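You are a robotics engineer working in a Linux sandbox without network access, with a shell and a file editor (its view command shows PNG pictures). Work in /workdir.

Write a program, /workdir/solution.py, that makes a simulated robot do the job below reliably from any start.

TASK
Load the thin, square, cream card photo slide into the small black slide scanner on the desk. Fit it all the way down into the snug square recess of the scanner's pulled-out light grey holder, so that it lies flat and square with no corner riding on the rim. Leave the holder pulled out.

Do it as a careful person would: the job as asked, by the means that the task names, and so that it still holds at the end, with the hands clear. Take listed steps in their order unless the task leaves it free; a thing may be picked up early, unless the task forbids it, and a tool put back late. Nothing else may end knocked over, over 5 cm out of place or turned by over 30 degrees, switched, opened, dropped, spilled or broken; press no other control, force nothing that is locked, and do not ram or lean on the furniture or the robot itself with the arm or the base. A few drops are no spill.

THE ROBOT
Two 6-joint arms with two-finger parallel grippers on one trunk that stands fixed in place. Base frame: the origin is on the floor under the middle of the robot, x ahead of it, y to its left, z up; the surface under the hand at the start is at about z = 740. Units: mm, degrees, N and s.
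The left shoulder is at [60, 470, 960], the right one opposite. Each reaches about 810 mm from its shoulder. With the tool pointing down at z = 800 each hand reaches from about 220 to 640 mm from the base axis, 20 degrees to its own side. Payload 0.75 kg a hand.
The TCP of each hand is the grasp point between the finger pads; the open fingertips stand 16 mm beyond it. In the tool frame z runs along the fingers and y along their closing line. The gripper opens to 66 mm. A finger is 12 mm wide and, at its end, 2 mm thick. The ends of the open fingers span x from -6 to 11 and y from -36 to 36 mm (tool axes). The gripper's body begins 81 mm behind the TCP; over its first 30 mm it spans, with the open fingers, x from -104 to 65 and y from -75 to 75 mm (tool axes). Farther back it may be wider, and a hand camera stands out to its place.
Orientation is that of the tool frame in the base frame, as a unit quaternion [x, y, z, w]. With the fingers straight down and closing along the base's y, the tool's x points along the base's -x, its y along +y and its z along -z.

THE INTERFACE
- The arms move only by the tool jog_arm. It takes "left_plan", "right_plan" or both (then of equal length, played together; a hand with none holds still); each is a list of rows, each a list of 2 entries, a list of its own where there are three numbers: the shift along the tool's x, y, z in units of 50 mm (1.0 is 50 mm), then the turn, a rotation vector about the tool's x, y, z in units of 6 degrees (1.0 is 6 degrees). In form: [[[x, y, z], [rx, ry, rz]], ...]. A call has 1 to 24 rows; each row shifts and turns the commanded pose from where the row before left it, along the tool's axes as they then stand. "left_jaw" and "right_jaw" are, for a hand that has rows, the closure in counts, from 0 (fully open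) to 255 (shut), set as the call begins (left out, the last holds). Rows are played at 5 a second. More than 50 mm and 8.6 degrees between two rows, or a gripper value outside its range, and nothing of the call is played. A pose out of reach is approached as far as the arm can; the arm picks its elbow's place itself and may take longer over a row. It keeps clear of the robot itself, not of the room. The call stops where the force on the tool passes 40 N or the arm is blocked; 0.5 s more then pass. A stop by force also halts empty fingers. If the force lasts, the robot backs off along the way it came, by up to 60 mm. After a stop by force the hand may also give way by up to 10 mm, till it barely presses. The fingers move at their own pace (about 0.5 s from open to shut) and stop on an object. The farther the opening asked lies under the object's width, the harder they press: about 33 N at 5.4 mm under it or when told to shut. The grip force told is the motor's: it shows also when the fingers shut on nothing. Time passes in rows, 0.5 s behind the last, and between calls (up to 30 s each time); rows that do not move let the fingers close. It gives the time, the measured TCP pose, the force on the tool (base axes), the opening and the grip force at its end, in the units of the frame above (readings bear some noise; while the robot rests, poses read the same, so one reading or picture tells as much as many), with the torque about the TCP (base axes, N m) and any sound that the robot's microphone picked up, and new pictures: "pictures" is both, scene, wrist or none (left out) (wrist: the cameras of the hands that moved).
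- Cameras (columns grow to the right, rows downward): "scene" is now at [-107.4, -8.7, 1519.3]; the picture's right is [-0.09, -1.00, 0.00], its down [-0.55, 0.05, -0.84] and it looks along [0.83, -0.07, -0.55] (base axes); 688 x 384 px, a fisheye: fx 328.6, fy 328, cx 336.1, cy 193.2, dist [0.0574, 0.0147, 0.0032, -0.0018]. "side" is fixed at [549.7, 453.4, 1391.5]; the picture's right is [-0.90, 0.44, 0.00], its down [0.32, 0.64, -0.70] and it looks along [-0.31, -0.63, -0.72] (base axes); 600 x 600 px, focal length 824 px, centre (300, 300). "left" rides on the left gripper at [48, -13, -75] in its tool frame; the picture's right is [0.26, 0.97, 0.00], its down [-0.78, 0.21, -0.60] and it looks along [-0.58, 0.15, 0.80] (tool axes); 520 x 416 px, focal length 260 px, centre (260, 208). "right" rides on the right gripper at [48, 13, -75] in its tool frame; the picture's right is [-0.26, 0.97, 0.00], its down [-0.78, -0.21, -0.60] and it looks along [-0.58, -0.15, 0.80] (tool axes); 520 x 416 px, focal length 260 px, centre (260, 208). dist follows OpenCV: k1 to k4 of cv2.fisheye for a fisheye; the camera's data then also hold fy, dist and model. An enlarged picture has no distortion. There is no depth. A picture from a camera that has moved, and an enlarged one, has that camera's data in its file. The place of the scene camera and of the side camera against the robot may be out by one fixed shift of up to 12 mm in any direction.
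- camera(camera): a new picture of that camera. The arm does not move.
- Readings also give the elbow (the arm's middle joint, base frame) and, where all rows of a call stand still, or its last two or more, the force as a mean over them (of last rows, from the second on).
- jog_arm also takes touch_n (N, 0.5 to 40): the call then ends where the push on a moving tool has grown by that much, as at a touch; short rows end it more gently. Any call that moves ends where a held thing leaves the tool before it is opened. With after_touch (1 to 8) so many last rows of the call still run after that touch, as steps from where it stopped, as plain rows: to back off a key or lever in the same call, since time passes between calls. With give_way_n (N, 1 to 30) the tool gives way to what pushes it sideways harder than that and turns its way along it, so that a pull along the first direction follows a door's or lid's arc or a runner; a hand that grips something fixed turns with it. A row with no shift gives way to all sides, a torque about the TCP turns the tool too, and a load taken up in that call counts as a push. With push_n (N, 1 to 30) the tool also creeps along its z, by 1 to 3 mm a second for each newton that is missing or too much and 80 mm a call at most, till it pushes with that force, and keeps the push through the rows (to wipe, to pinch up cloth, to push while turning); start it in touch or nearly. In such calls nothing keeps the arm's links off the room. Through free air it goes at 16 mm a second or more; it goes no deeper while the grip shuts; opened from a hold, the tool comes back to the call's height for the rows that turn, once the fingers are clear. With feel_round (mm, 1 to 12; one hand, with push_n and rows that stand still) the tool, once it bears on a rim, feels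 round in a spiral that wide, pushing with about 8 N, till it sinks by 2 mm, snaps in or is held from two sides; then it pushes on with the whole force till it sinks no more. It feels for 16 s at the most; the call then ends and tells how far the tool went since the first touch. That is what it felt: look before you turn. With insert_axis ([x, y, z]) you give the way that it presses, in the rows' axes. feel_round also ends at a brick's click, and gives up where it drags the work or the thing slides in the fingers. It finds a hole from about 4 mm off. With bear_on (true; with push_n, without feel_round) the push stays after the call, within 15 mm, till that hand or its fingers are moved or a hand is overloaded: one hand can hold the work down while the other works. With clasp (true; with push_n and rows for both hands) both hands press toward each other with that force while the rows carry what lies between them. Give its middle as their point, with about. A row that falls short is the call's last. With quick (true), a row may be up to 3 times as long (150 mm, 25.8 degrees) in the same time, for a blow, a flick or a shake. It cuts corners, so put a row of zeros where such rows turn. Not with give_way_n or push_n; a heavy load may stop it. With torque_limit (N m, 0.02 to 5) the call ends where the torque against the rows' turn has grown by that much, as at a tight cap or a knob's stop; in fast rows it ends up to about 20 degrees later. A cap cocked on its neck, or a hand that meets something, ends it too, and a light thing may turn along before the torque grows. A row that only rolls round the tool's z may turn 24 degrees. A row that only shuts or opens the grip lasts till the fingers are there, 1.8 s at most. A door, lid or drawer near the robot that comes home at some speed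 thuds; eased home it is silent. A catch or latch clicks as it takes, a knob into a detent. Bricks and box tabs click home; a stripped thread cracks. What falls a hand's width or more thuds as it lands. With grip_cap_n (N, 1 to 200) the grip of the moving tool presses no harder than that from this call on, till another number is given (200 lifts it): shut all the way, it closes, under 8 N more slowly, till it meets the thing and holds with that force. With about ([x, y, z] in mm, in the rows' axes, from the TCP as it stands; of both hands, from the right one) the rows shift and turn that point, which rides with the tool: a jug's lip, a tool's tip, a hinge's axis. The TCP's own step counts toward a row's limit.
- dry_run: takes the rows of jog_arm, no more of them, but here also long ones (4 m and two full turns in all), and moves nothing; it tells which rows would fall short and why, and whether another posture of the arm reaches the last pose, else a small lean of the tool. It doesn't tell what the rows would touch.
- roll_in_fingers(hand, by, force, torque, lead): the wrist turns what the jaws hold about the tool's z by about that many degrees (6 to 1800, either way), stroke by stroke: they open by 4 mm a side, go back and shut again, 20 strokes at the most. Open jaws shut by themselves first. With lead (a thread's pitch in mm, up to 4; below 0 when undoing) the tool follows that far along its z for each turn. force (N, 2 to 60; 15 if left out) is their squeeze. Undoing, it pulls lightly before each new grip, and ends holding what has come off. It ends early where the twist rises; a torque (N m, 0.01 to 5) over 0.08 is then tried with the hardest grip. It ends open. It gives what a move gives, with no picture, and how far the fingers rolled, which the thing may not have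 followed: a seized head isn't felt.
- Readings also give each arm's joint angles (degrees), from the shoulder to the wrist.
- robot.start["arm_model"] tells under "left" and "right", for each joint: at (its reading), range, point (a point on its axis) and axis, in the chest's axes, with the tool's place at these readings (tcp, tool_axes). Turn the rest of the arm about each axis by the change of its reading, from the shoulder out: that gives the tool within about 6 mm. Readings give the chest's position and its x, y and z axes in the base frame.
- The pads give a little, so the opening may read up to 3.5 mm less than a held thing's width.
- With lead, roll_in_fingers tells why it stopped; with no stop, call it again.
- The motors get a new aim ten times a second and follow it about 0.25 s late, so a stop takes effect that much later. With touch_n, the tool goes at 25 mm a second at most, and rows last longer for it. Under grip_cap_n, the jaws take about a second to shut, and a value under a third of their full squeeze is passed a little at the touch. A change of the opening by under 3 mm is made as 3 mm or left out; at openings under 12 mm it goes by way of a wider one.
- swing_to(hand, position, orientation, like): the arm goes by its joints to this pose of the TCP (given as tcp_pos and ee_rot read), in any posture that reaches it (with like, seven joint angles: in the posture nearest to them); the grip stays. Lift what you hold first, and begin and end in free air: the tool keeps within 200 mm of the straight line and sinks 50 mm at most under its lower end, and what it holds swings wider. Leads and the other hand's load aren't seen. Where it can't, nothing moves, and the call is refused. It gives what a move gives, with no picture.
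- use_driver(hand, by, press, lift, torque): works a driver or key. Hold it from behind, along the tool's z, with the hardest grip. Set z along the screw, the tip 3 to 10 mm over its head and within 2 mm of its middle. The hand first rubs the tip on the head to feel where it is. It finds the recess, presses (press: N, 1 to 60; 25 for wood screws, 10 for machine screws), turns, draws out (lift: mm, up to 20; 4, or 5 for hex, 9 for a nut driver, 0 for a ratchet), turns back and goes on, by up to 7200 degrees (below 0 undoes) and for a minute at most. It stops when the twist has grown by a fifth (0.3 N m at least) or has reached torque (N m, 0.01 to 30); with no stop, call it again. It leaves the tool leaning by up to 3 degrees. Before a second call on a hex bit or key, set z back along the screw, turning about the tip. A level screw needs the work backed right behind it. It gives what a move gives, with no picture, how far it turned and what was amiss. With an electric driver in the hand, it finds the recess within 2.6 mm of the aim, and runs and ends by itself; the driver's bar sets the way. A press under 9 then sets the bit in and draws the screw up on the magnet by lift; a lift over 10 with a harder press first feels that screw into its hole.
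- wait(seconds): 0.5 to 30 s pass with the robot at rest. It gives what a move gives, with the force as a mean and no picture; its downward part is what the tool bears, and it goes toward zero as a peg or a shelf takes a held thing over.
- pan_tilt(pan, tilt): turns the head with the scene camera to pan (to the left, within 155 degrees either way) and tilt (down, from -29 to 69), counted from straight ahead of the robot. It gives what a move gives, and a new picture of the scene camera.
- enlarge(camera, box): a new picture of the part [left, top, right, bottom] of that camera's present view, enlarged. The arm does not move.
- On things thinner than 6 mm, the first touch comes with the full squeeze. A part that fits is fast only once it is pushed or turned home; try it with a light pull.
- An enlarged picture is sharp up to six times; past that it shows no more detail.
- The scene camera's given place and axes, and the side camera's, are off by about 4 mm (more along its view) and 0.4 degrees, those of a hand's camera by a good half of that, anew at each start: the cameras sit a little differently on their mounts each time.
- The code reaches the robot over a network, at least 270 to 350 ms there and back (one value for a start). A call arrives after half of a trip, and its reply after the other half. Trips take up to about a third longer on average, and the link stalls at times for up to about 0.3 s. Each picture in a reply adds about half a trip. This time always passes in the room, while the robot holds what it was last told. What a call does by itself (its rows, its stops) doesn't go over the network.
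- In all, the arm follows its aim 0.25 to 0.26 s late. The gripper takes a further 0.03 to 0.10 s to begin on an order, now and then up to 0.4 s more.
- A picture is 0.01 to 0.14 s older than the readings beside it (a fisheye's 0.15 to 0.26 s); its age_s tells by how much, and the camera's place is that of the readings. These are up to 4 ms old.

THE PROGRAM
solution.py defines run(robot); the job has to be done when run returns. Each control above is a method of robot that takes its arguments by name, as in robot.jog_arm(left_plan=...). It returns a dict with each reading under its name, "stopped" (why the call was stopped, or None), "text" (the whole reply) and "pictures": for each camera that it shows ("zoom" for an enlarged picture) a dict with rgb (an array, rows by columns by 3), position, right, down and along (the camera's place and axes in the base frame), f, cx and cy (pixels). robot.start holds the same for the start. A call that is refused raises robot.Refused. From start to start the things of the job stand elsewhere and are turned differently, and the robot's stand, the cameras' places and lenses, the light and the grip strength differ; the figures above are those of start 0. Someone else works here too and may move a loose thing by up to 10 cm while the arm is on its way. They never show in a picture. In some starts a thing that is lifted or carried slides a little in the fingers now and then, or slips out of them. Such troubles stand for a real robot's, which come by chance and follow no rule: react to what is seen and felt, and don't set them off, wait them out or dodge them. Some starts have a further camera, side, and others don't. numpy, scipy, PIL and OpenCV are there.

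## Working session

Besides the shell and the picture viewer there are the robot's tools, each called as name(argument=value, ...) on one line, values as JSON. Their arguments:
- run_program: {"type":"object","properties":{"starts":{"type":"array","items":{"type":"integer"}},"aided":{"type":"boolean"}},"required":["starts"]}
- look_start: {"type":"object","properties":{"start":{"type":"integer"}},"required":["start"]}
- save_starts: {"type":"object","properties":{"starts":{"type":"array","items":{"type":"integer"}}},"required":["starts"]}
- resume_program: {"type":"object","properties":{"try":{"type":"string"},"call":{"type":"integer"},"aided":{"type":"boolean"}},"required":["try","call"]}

Start 0 reads:
clock: 0.0
left_tcp_pos: [328.8, 132.3, 1051.4]
left_ee_rot: [0.001, 1.0, 0.004, -0.003]
left_ft_force: [1.7, -0.4, 0.0]
left_moment: [0.07, 0.08, -0.02]
left_grip_width: 66.0
left_gripper_force: 0.1
left_joint angles: [51.5, 14.8, 0.0, 72.1, 0.0, 93.8, 51.3]
left_elbow: [144.3, 364.8, 1234.8]
right_tcp_pos: [380.0, -174.8, 978.4]
right_ee_rot: [0.0, 1.0, -0.005, -0.003]
right_ft_force: [-0.5, 0.2, 0.3]
right_moment: [0.0, 0.03, -0.01]
right_grip_width: 66.0
right_gripper_force: 0.0
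right_joint angles: [42.8, 16.6, 0.0, 83.5, -0.1, 80.7, 42.7]
right_elbow: [165.0, -373.0, 1231.1]
chest position: [0.1, 0.1, 960.0]
chest axes: [[1.0, -0.0002, 0.0], [0.0002, 1.0, 0.0], [0.0, 0.0, 1.0]]
head pan, tilt: [-5.0, 33.3]
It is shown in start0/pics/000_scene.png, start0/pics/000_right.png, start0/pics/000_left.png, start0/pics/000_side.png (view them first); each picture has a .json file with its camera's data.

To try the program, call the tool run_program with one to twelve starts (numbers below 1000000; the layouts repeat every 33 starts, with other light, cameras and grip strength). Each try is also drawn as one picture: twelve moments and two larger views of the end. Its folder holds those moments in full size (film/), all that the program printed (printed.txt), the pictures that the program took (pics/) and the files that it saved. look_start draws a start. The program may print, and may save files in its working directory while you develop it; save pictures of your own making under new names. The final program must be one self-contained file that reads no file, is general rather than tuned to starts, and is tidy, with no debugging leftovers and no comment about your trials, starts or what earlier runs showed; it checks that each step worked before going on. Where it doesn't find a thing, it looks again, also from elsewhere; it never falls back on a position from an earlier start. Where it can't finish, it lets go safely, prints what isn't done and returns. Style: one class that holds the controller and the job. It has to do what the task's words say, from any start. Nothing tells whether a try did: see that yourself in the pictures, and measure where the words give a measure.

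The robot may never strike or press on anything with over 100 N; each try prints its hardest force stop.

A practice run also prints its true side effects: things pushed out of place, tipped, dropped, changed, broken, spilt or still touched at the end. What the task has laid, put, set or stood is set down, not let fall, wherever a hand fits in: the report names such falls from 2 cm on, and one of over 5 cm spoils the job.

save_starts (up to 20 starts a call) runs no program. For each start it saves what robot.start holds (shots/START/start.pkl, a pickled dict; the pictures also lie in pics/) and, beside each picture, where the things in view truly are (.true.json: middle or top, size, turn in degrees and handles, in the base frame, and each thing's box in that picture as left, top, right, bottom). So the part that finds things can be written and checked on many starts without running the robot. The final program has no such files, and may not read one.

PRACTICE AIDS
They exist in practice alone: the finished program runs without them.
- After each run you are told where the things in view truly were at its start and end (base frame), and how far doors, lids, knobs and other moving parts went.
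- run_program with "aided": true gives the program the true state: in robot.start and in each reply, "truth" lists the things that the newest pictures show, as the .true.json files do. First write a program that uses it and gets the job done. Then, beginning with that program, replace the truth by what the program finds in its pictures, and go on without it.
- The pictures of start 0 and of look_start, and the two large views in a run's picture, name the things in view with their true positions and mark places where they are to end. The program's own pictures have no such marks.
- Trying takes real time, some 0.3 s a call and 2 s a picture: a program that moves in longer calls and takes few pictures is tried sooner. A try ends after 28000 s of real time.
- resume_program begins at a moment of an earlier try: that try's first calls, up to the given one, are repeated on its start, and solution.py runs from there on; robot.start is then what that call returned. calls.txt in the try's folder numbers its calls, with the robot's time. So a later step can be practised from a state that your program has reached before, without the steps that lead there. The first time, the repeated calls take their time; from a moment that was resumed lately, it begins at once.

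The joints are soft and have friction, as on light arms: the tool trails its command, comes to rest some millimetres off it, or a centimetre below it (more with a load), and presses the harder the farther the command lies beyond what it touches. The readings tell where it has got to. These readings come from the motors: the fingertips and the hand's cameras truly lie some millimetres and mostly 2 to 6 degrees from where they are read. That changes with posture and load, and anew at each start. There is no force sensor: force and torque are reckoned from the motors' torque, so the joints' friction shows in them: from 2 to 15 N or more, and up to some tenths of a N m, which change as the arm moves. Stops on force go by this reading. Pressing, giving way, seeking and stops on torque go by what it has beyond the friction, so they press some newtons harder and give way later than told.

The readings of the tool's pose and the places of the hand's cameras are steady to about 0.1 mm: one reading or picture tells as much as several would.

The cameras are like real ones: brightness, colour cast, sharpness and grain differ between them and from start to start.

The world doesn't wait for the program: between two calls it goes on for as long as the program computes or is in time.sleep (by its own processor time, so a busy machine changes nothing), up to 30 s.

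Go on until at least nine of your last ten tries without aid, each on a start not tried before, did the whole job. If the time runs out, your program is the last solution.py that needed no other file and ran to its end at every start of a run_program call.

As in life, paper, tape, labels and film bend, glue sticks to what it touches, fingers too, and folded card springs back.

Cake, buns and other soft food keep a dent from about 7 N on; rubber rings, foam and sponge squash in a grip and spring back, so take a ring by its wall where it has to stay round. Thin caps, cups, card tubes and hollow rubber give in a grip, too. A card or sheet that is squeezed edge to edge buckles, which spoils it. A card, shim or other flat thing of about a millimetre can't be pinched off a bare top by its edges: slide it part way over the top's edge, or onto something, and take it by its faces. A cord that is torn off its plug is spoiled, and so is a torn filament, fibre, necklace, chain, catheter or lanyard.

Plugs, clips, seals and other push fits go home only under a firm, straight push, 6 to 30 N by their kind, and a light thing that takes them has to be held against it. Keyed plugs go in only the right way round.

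```bash
cd /workdir; ls -laR . | head -50; for f in start0/pics/*.json; do echo $f; cat $f; echo; done; nproc; python3 -V
```

```text
.:
total 16
drwxr-xr-x  4 agent agent 4096 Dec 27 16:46 .
drwxr-xr-x 22 root  root  4096 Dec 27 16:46 ..
drwxr-xr-x  2 agent agent 4096 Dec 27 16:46 pics
drwxr-xr-x  3 agent agent 4096 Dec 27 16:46 start0

./pics:
total 8
drwxr-xr-x 2 agent agent 4096 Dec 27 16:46 .
drwxr-xr-x 4 agent agent 4096 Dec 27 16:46 ..

./start0:
total 12
drwxr-xr-x 3 agent agent 4096 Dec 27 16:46 .
drwxr-xr-x 4 agent agent 4096 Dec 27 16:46 ..
drwxr-xr-x 2 agent agent 4096 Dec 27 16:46 pics

./start0/pics:
total 1456
drwxr-xr-x 2 agent agent   4096 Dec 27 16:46 .
drwxr-xr-x 3 agent agent   4096 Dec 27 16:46 ..
-rw-r--r-- 1 agent agent    192 Jan  1  1970 000_left.json
-rw-r--r-- 1 agent agent 258683 Jan  1  1970 000_left.png
-rw-r--r-- 1 agent agent    199 Jan  1  1970 000_right.json
-rw-r--r-- 1 agent agent 282552 Jan  1  1970 000_right.png
-rw-r--r-- 1 agent agent    272 Jan  1  1970 000_scene.json
-rw-r--r-- 1 agent agent 423504 Jan  1  1970 000_scene.png
-rw-r--r-- 1 agent agent    195 Jan  1  1970 000_side.json
-rw-r--r-- 1 agent agent 493126 Jan  1  1970 000_side.png
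start0/pics/000_left.json
{"position": [282.3, 120.1, 1125.8], "right": [-0.2551, 0.9668, 0.012], "down": [0.7802, 0.1986, 0.5931], "along": [0.571, 0.1608, -0.805], "f": 259.7, "cx": 260.0, "cy": 208.0, "age_s": 0.03}
start0/pics/000_right.json
{"position": [333.5, -160.7, 1052.0], "right": [0.2549, 0.9669, -0.0106], "down": [0.7807, -0.1993, 0.5923], "along": [0.5705, -0.1591, -0.8057], "f": 259.7, "cx": 260.0, "cy": 208.0, "age_s": 0.037}
start0/pics/000_scene.json
{"position": [-107.4, -8.7, 1519.3], "right": [-0.0873, -0.9962, 0.0], "down": [-0.5469, 0.0479, -0.8358], "along": [0.8326, -0.0729, -0.549], "f": 328.6, "cx": 336.1, "cy": 193.2, "fy": 328.0, "dist": [0.0574, 0.0147, 0.0032, -0.0018], "model": "fisheye", "age_s": 0.206}
start0/pics/000_side.json
{"position": [549.7, 453.4, 1391.5], "right": [-0.8971, 0.4419, 0.0], "down": [0.3161, 0.6418, -0.6987], "along": [-0.3088, -0.6268, -0.7154], "f": 824.2, "cx": 300.0, "cy": 300.0, "age_s": 0.12}
2
Python 3.13.15
```

View /workdir/start0/pics/000_scene.png

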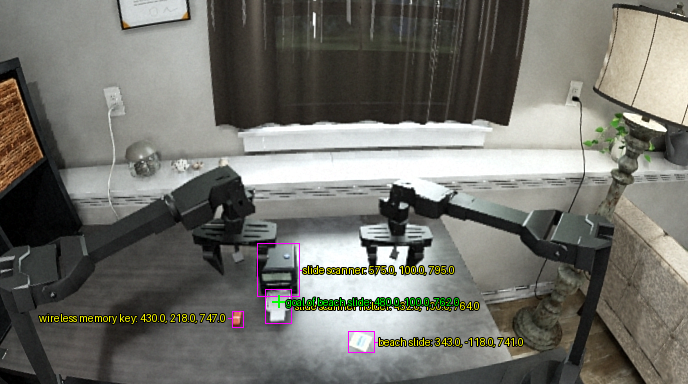

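View /workdir/start0/pics/000_right.png

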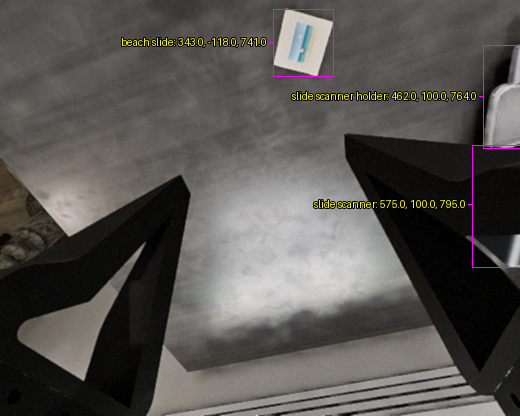

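View /workdir/start0/pics/000_left.png

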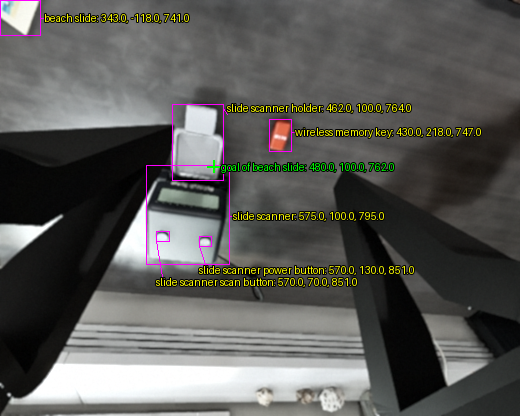

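View /workdir/start0/pics/000_side.png

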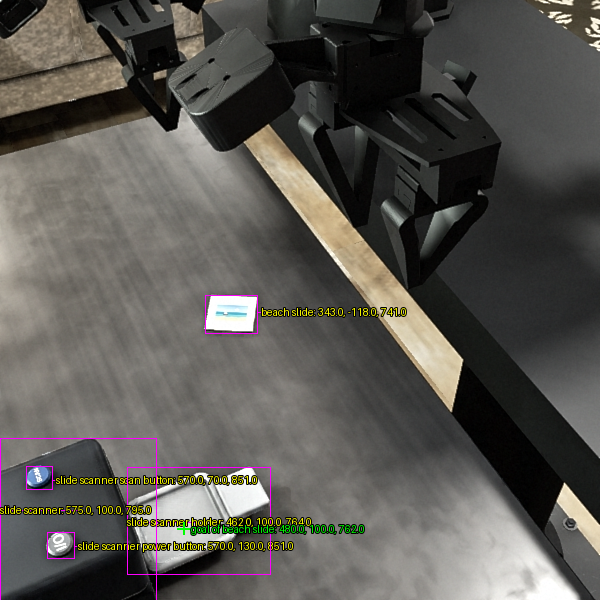

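save_starts(starts=[0,1,2,3,4,5,6,7,8,9,10,11,12,13,14,15,16,17,18,19])

```text
shots/0: start.pkl, pics/000_scene.true.json, pics/000_right.true.json, pics/000_left.true.json, pics/000_side.true.json
shots/1: start.pkl, pics/000_scene.true.json, pics/000_right.true.json, pics/000_left.true.json, pics/000_side.true.json
shots/2: start.pkl, pics/000_scene.true.json, pics/000_right.true.json, pics/000_left.true.json, pics/000_side.true.json
shots/3: start.pkl, pics/000_scene.true.json, pics/000_right.true.json, pics/000_left.true.json, pics/000_side.true.json
shots/4: start.pkl, pics/000_scene.true.json, pics/000_right.true.json, pics/000_left.true.json, pics/000_side.true.json
shots/5: start.pkl, pics/000_scene.true.json, pics/000_right.true.json, pics/000_left.true.json, pics/000_side.true.json
shots/6: start.pkl, pics/000_scene.true.json, pics/000_right.true.json, pics/000_left.true.json, pics/000_side.true.json
shots/7: start.pkl, pics/000_scene.true.json, pics/000_right.true.json, pics/000_left.true.json, pics/000_side.true.json
shots/8: start.pkl, pics/000_scene.true.json, pics/000_right.true.json, pics/000_left.true.json, pics/000_side.true.json
shots/9: start.pkl, pics/000_scene.true.json, pics/000_right.true.json, pics/000_left.true.json, pics/000_side.true.json
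shots/10: start.pkl, pics/000_scene.true.json, pics/000_right.true.json, pics/000_left.true.json, pics/000_side.true.json
shots/11: start.pkl, pics/000_scene.true.json, pics/000_right.true.json, pics/000_left.true.json, pics/000_side.true.json
shots/12: start.pkl, pics/000_scene.true.json, pics/000_right.true.json, pics/000_left.true.json, pics/000_side.true.json
shots/13: start.pkl, pics/000_scene.true.json, pics/000_right.true.json, pics/000_left.true.json, pics/000_side.true.json
shots/14: start.pkl, pics/000_scene.true.json, pics/000_right.true.json, pics/000_left.true.json, pics/000_side.true.json
shots/15: start.pkl, pics/000_scene.true.json, pics/000_right.true.json, pics/000_left.true.json, pics/000_side.true.json
shots/16: start.pkl, pics/000_scene.true.json, pics/000_right.true.json, pics/000_left.true.json, pics/000_side.true.json
shots/17: start.pkl, pics/000_scene.true.json, pics/000_right.true.json, pics/000_left.true.json, pics/000_side.true.json
shots/18: start.pkl, pics/000_scene.true.json, pics/000_right.true.json, pics/000_left.true.json, pics/000_side.true.json
shots/19: start.pkl, pics/000_scene.true.json, pics/000_right.true.json, pics/000_left.true.json, pics/000_side.true.json
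```

look_start(start=1)

```text
clock: 0.0
left_tcp_pos: [264.2, 119.2, 1067.8]
left_ee_rot: [0.001, 1.0, 0.004, -0.003]
left_ft_force: [0.7, 0.0, -0.4]
left_moment: [-0.02, -0.02, 0.01]
left_grip_width: 66.0
left_gripper_force: 0.1
left_joint angles: [59.8, 9.7, 0.0, 76.1, 0.1, 94.9, 59.6]
left_elbow: [115.0, 375.9, 1245.9]
right_tcp_pos: [397.8, -127.9, 972.5]
right_ee_rot: [0.0, 1.0, -0.005, -0.005]
right_ft_force: [-0.3, -0.3, -0.8]
right_moment: [0.01, 0.01, -0.01]
right_grip_width: 66.0
right_gripper_force: 0.0
right_joint angles: [45.4, 26.1, 0.0, 69.9, 0.0, 84.9, 45.3]
right_elbow: [189.9, -338.1, 1203.2]
chest position: [0.1, -0.1, 960.0]
chest axes: [[1.0, -0.0002, 0.0], [0.0002, 1.0, 0.0], [0.0, 0.0, 1.0]]
head pan, tilt: [-4.6, 49.2]
pictures: runs/002_start1/pics/000_scene.png, runs/002_start1/pics/000_right.png, runs/002_start1/pics/000_left.png, runs/002_start1/pics/000_side.png
```

save_starts(starts=[20,21,22,23,24,25,26,27,28,29,30,31,32,33,34,35,36,37,38,39])

```text
shots/20: start.pkl, pics/000_scene.true.json, pics/000_right.true.json, pics/000_left.true.json, pics/000_side.true.json
shots/21: start.pkl, pics/000_scene.true.json, pics/000_right.true.json, pics/000_left.true.json, pics/000_side.true.json
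shots/22: start.pkl, pics/000_scene.true.json, pics/000_right.true.json, pics/000_left.true.json, pics/000_side.true.json
shots/23: start.pkl, pics/000_scene.true.json, pics/000_right.true.json, pics/000_left.true.json, pics/000_side.true.json
shots/24: start.pkl, pics/000_scene.true.json, pics/000_right.true.json, pics/000_left.true.json, pics/000_side.true.json
shots/25: start.pkl, pics/000_scene.true.json, pics/000_right.true.json, pics/000_left.true.json, pics/000_side.true.json
shots/26: start.pkl, pics/000_scene.true.json, pics/000_right.true.json, pics/000_left.true.json, pics/000_side.true.json
shots/27: start.pkl, pics/000_scene.true.json, pics/000_right.true.json, pics/000_left.true.json, pics/000_side.true.json
shots/28: start.pkl, pics/000_scene.true.json, pics/000_right.true.json, pics/000_left.true.json, pics/000_side.true.json
shots/29: start.pkl, pics/000_scene.true.json, pics/000_right.true.json, pics/000_left.true.json, pics/000_side.true.json
shots/30: start.pkl, pics/000_scene.true.json, pics/000_right.true.json, pics/000_left.true.json, pics/000_side.true.json
shots/31: start.pkl, pics/000_scene.true.json, pics/000_right.true.json, pics/000_left.true.json, pics/000_side.true.json
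shots/32: start.pkl, pics/000_scene.true.json, pics/000_right.true.json, pics/000_left.true.json, pics/000_side.true.json
shots/33: start.pkl, pics/000_scene.true.json, pics/000_right.true.json, pics/000_left.true.json, pics/000_side.true.json
shots/34: start.pkl, pics/000_scene.true.json, pics/000_right.true.json, pics/000_left.true.json, pics/000_side.true.json
shots/35: start.pkl, pics/000_scene.true.json, pics/000_right.true.json, pics/000_left.true.json, pics/000_side.true.json
shots/36: start.pkl, pics/000_scene.true.json, pics/000_right.true.json, pics/000_left.true.json, pics/000_side.true.json
shots/37: start.pkl, pics/000_scene.true.json, pics/000_right.true.json, pics/000_left.true.json, pics/000_side.true.json
shots/38: start.pkl, pics/000_scene.true.json, pics/000_right.true.json, pics/000_left.true.json, pics/000_side.true.json
shots/39: start.pkl, pics/000_scene.true.json, pics/000_right.true.json, pics/000_left.true.json, pics/000_side.true.json
```

```bash
cd /workdir; ls shots/0 shots/0/pics; cat shots/0/pics/000_scene.true.json; echo; cat shots/0/pics/000_side.true.json; python3 -c "
import pickle
d=pickle.load(open('shots/0/start.pkl','rb'))
for k,v in d.items():
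    if k=='pictures':
        for c,p in v.items(): print(c,{a:(b if a!='rgb' else b.shape) for a,b in p.items()})
    else: print(k,repr(v))
"
```

```text
shots/0:
pics
start.pkl

shots/0/pics:
000_left.json
000_left.png
000_left.true.json
000_right.json
000_right.png
000_right.true.json
000_scene.json
000_scene.png
000_scene.true.json
000_side.json
000_side.png
000_side.true.json
{"time_s": 0.0, "things": [{"name": "beach slide", "centre": [343.0, -118.0, 741.0], "size": [50.0, 50.0, 3.0], "yaw": 150.0, "tilt": 0, "foot_top_z": [740.0, 743.0], "box": [348, 331, 374, 352]}, {"name": "slide scanner holder well", "top": [480.0, 100.0, 762.0], "size": [58.0, 64.0], "yaw": -90.0}, {"name": "slide scanner power button", "centre": [570.0, 130.0, 851.0], "handles": [[570.0, 130.0, 855.0]], "moves": "slides", "axis": [0.0, 0.0, -1.0], "now": -0.0, "shut_open": [0.0, 3.0]}, {"name": "slide scanner scan button", "centre": [570.0, 70.0, 851.0], "handles": [[570.0, 70.0, 855.0]], "moves": "slides", "axis": [0.0, 0.0, -1.0], "now": -0.0, "shut_open": [0.0, 3.0]}, {"name": "slide scanner holder", "centre": [462.0, 100.0, 764.0], "handles": [[417.0, 100.0, 766.0]], "moves": "slides", "axis": [-1.0, 0.0, 0.0], "now": 85.0, "shut_open": [0.0, 85.0], "box": [265, 289, 291, 323]}, {"name": "wireless memory key", "centre": [430.0, 218.0, 747.0], "size": [24.0, 46.0, 14.0], "yaw": -90.0, "tilt": 0, "foot_top_z": [740.0, 754.0], "box": [232, 311, 243, 327]}, {"name": "slide scanner", "centre": [575.0, 100.0, 795.0], "size": [110.0, 110.0, 110.0], "yaw": -90.0, "tilt": 0, "foot_top_z": [740.0, 850.0], "box": [257, 243, 299, 296]}]}
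{"time_s": 0.0, "things": [{"name": "beach slide", "centre": [343.0, -118.0, 741.0], "size": [50.0, 50.0, 3.0], "yaw": 150.0, "tilt": 0, "foot_top_z": [740.0, 743.0], "box": [205, 295, 257, 333]}, {"name": "slide scanner holder well", "top": [480.0, 100.0, 762.0], "size": [58.0, 64.0], "yaw": -90.0}, {"name": "slide scanner power button", "centre": [570.0, 130.0, 851.0], "handles": [[570.0, 130.0, 855.0]], "moves": "slides", "axis": [0.0, 0.0, -1.0], "now": -0.0, "shut_open": [0.0, 3.0], "box": [47, 532, 74, 558]}, {"name": "slide scanner scan button", "centre": [570.0, 70.0, 851.0], "handles": [[570.0, 70.0, 855.0]], "moves": "slides", "axis": [0.0, 0.0, -1.0], "now": -0.0, "shut_open": [0.0, 3.0], "box": [26, 466, 52, 489]}, {"name": "slide scanner holder", "centre": [462.0, 100.0, 764.0], "handles": [[417.0, 100.0, 766.0]], "moves": "slides", "axis": [-1.0, 0.0, 0.0], "now": 85.0, "shut_open": [0.0, 85.0], "box": [127, 467, 270, 574]}, {"name": "wireless memory key", "centre": [430.0, 218.0, 747.0], "size": [24.0, 46.0, 14.0], "yaw": -90.0, "tilt": 0, "foot_top_z": [740.0, 754.0]}, {"name": "slide scanner", "centre": [575.0, 100.0, 795.0], "size": [110.0, 110.0, 110.0], "yaw": -90.0, "tilt": 0, "foot_top_z": [740.0, 850.0], "box": [0, 438, 156, 600]}]}stopped None
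text 'clock: 0.0\nleft_tcp_pos: [328.8, 132.3, 1051.4]\nleft_ee_rot: [0.001, 1.0, 0.004, -0.003]\nleft_ft_force: [1.7, -0.4, 0.0]\nleft_moment: [0.07, 0.08, -0.02]\nleft_grip_width: 66.0\nleft_gripper_force: 0.1\nleft_joint angles: [51.5, 14.8, 0.0, 72.1, 0.0, 93.8, 51.3]\nleft_elbow: [144.3, 364.8, 1234.8]\nright_tcp_pos: [380.0, -174.8, 978.4]\nright_ee_rot: [0.0, 1.0, -0.005, -0.003]\nright_ft_force: [-0.5, 0.2, 0.3]\nright_moment: [0.0, 0.03, -0.01]\nright_grip_width: 66.0\nright_gripper_force: 0.0\nright_joint angles: [42.8, 16.6, 0.0, 83.5, -0.1, 80.7, 42.7]\nright_elbow: [165.0, -373.0, 1231.1]\nchest position: [0.1, 0.1, 960.0]\nchest axes: [[1.0, -0.0002, 0.0], [0.0002, 1.0, 0.0], [0.0, 0.0, 1.0]]\nhead pan, tilt: [-5.0, 33.3]'
clock 0.0
left_tcp_pos [328.8, 132.3, 1051.4]
left_ee_rot [0.001, 1.0, 0.004, -0.003]
left_ft_force [1.7, -0.4, 0.0]
left_moment [0.07, 0.08, -0.02]
left_grip_width 66.0
left_gripper_force 0.1
left_joint angles [51.5, 14.8, 0.0, 72.1, 0.0, 93.8, 51.3]
left_elbow [144.3, 364.8, 1234.8]
right_tcp_pos [380.0, -174.8, 978.4]
right_ee_rot [0.0, 1.0, -0.005, -0.003]
right_ft_force [-0.5, 0.2, 0.3]
right_moment [0.0, 0.03, -0.01]
right_grip_width 66.0
right_gripper_force 0.0
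right_joint angles [42.8, 16.6, 0.0, 83.5, -0.1, 80.7, 42.7]
right_elbow [165.0, -373.0, 1231.1]
chest position [0.1, 0.1, 960.0]
chest axes [[1.0, -0.0002, 0.0], [0.0002, 1.0, 0.0], [0.0, 0.0, 1.0]]
head pan, tilt [-5.0, 33.3]
scene {'position': array([-107.4,   -8.7, 1519.3]), 'right': array([-0.0873, -0.9962,  0.    ]), 'down': array([-0.5469,  0.0479, -0.8358]), 'along': array([ 0.8326, -0.0729, -0.549 ]), 'f': 328.6, 'cx': 336.1, 'cy': 193.2, 'fy': 328.0, 'dist': array([ 0.0574,  0.0147,  0.0032, -0.0018]), 'model': 'fisheye', 'age_s': 0.206, 'rgb': (384, 688, 3)}
right {'position': array([ 333.5, -160.7, 1052. ]), 'right': array([ 0.2549,  0.9669, -0.0106]), 'down': array([ 0.7807, -0.1993,  0.5923]), 'along': array([ 0.5705, -0.1591, -0.8057]), 'f': 259.7, 'cx': 260.0, 'cy': 208.0, 'age_s': 0.037, 'rgb': (416, 520, 3)}
left {'position': array([ 282.3,  120.1, 1125.8]), 'right': array([-0.2551,  0.9668,  0.012 ]), 'down': array([0.7802, 0.1986, 0.5931]), 'along': array([ 0.571 ,  0.1608, -0.805 ]), 'f': 259.7, 'cx': 260.0, 'cy': 208.0, 'age_s': 0.03, 'rgb': (416, 520, 3)}
side {'position': array([ 549.7,  453.4, 1391.5]), 'right': array([-0.8971,  0.4419,  0.    ]), 'down': array([ 0.3161,  0.6418, -0.6987]), 'along': array([-0.3088, -0.6268, -0.7154]), 'f': 824.2, 'cx': 300.0, 'cy': 300.0, 'age_s': 0.12, 'rgb': (600, 600, 3)}
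arm_model {'left': {'at': [51.47, 14.79, 0.0, 72.09, 0.02, 93.81, 51.34], 'range': [[-175.0, 175.0], [-104.0, 70.0], [0.0, 0.0], [2.0, 178.0], [-175.0, 175.0], [-105.0, 126.0], [-175.0, 175.0]], 'point': [[60.0, 470.0, -48.0], [60.0, 470.0, 0.0], [60.0, 470.0, 0.0], [143.5, 365.1, 274.9], [267.9, 208.8, 285.8], [330.1, 130.7, 291.2], [329.3, 131.7, 186.5]], 'axis': [[0.0, 0.0, -1.0], [0.7823, 0.6229, 0.0], [0.0, 0.0, 0.0], [0.7823, 0.6229, 0.0], [-0.6219, 0.7812, -0.0545], [0.7823, 0.6228, -0.0004], [0.0077, -0.0092, 0.9999]], 'slides': [False, False, False, False, False, False, False], 'tcp': [328.7, 132.5, 91.5], 'tool_axes': [[-1.0, 0.0016, 0.007], [0.0016, 1.0, 0.0091], [-0.007, 0.0092, -0.9999]]}, 'right': {'at': [42.76, 16.58, 0.0, 83.47, -0.1, 80.7, 42.69], 'range': [[-175.0, 175.0], [-104.0, 70.0], [0.0, 0.0], [2.0, 178.0], [-175.0, 175.0], [-105.0, 126.0], [-175.0, 175.0]], 'point': [[60.0, -470.0, -48.1], [60.0, -470.0, 0.0], [60.0, -470.0, 0.0], [164.8, -373.1, 270.5], [309.3, -239.4, 235.6], [381.6, -172.6, 218.2], [380.8, -173.6, 113.5]], 'axis': [[0.0, 0.0, 1.0], [-0.6789, 0.7342, 0.0], [0.0, 0.0, 0.0], [-0.6789, 0.7342, 0.0], [0.723, 0.6685, -0.1745], [-0.6791, 0.734, -0.0018], [-0.0084, -0.0102, -0.9999]], 'slides': [False, False, False, False, False, False, False], 'tcp': [380.0, -174.6, 18.5], 'tool_axes': [[-1.0, -0.0006, 0.0076], [-0.0007, 0.9999, -0.0102], [-0.0076, -0.0102, -0.9999]]}}
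```

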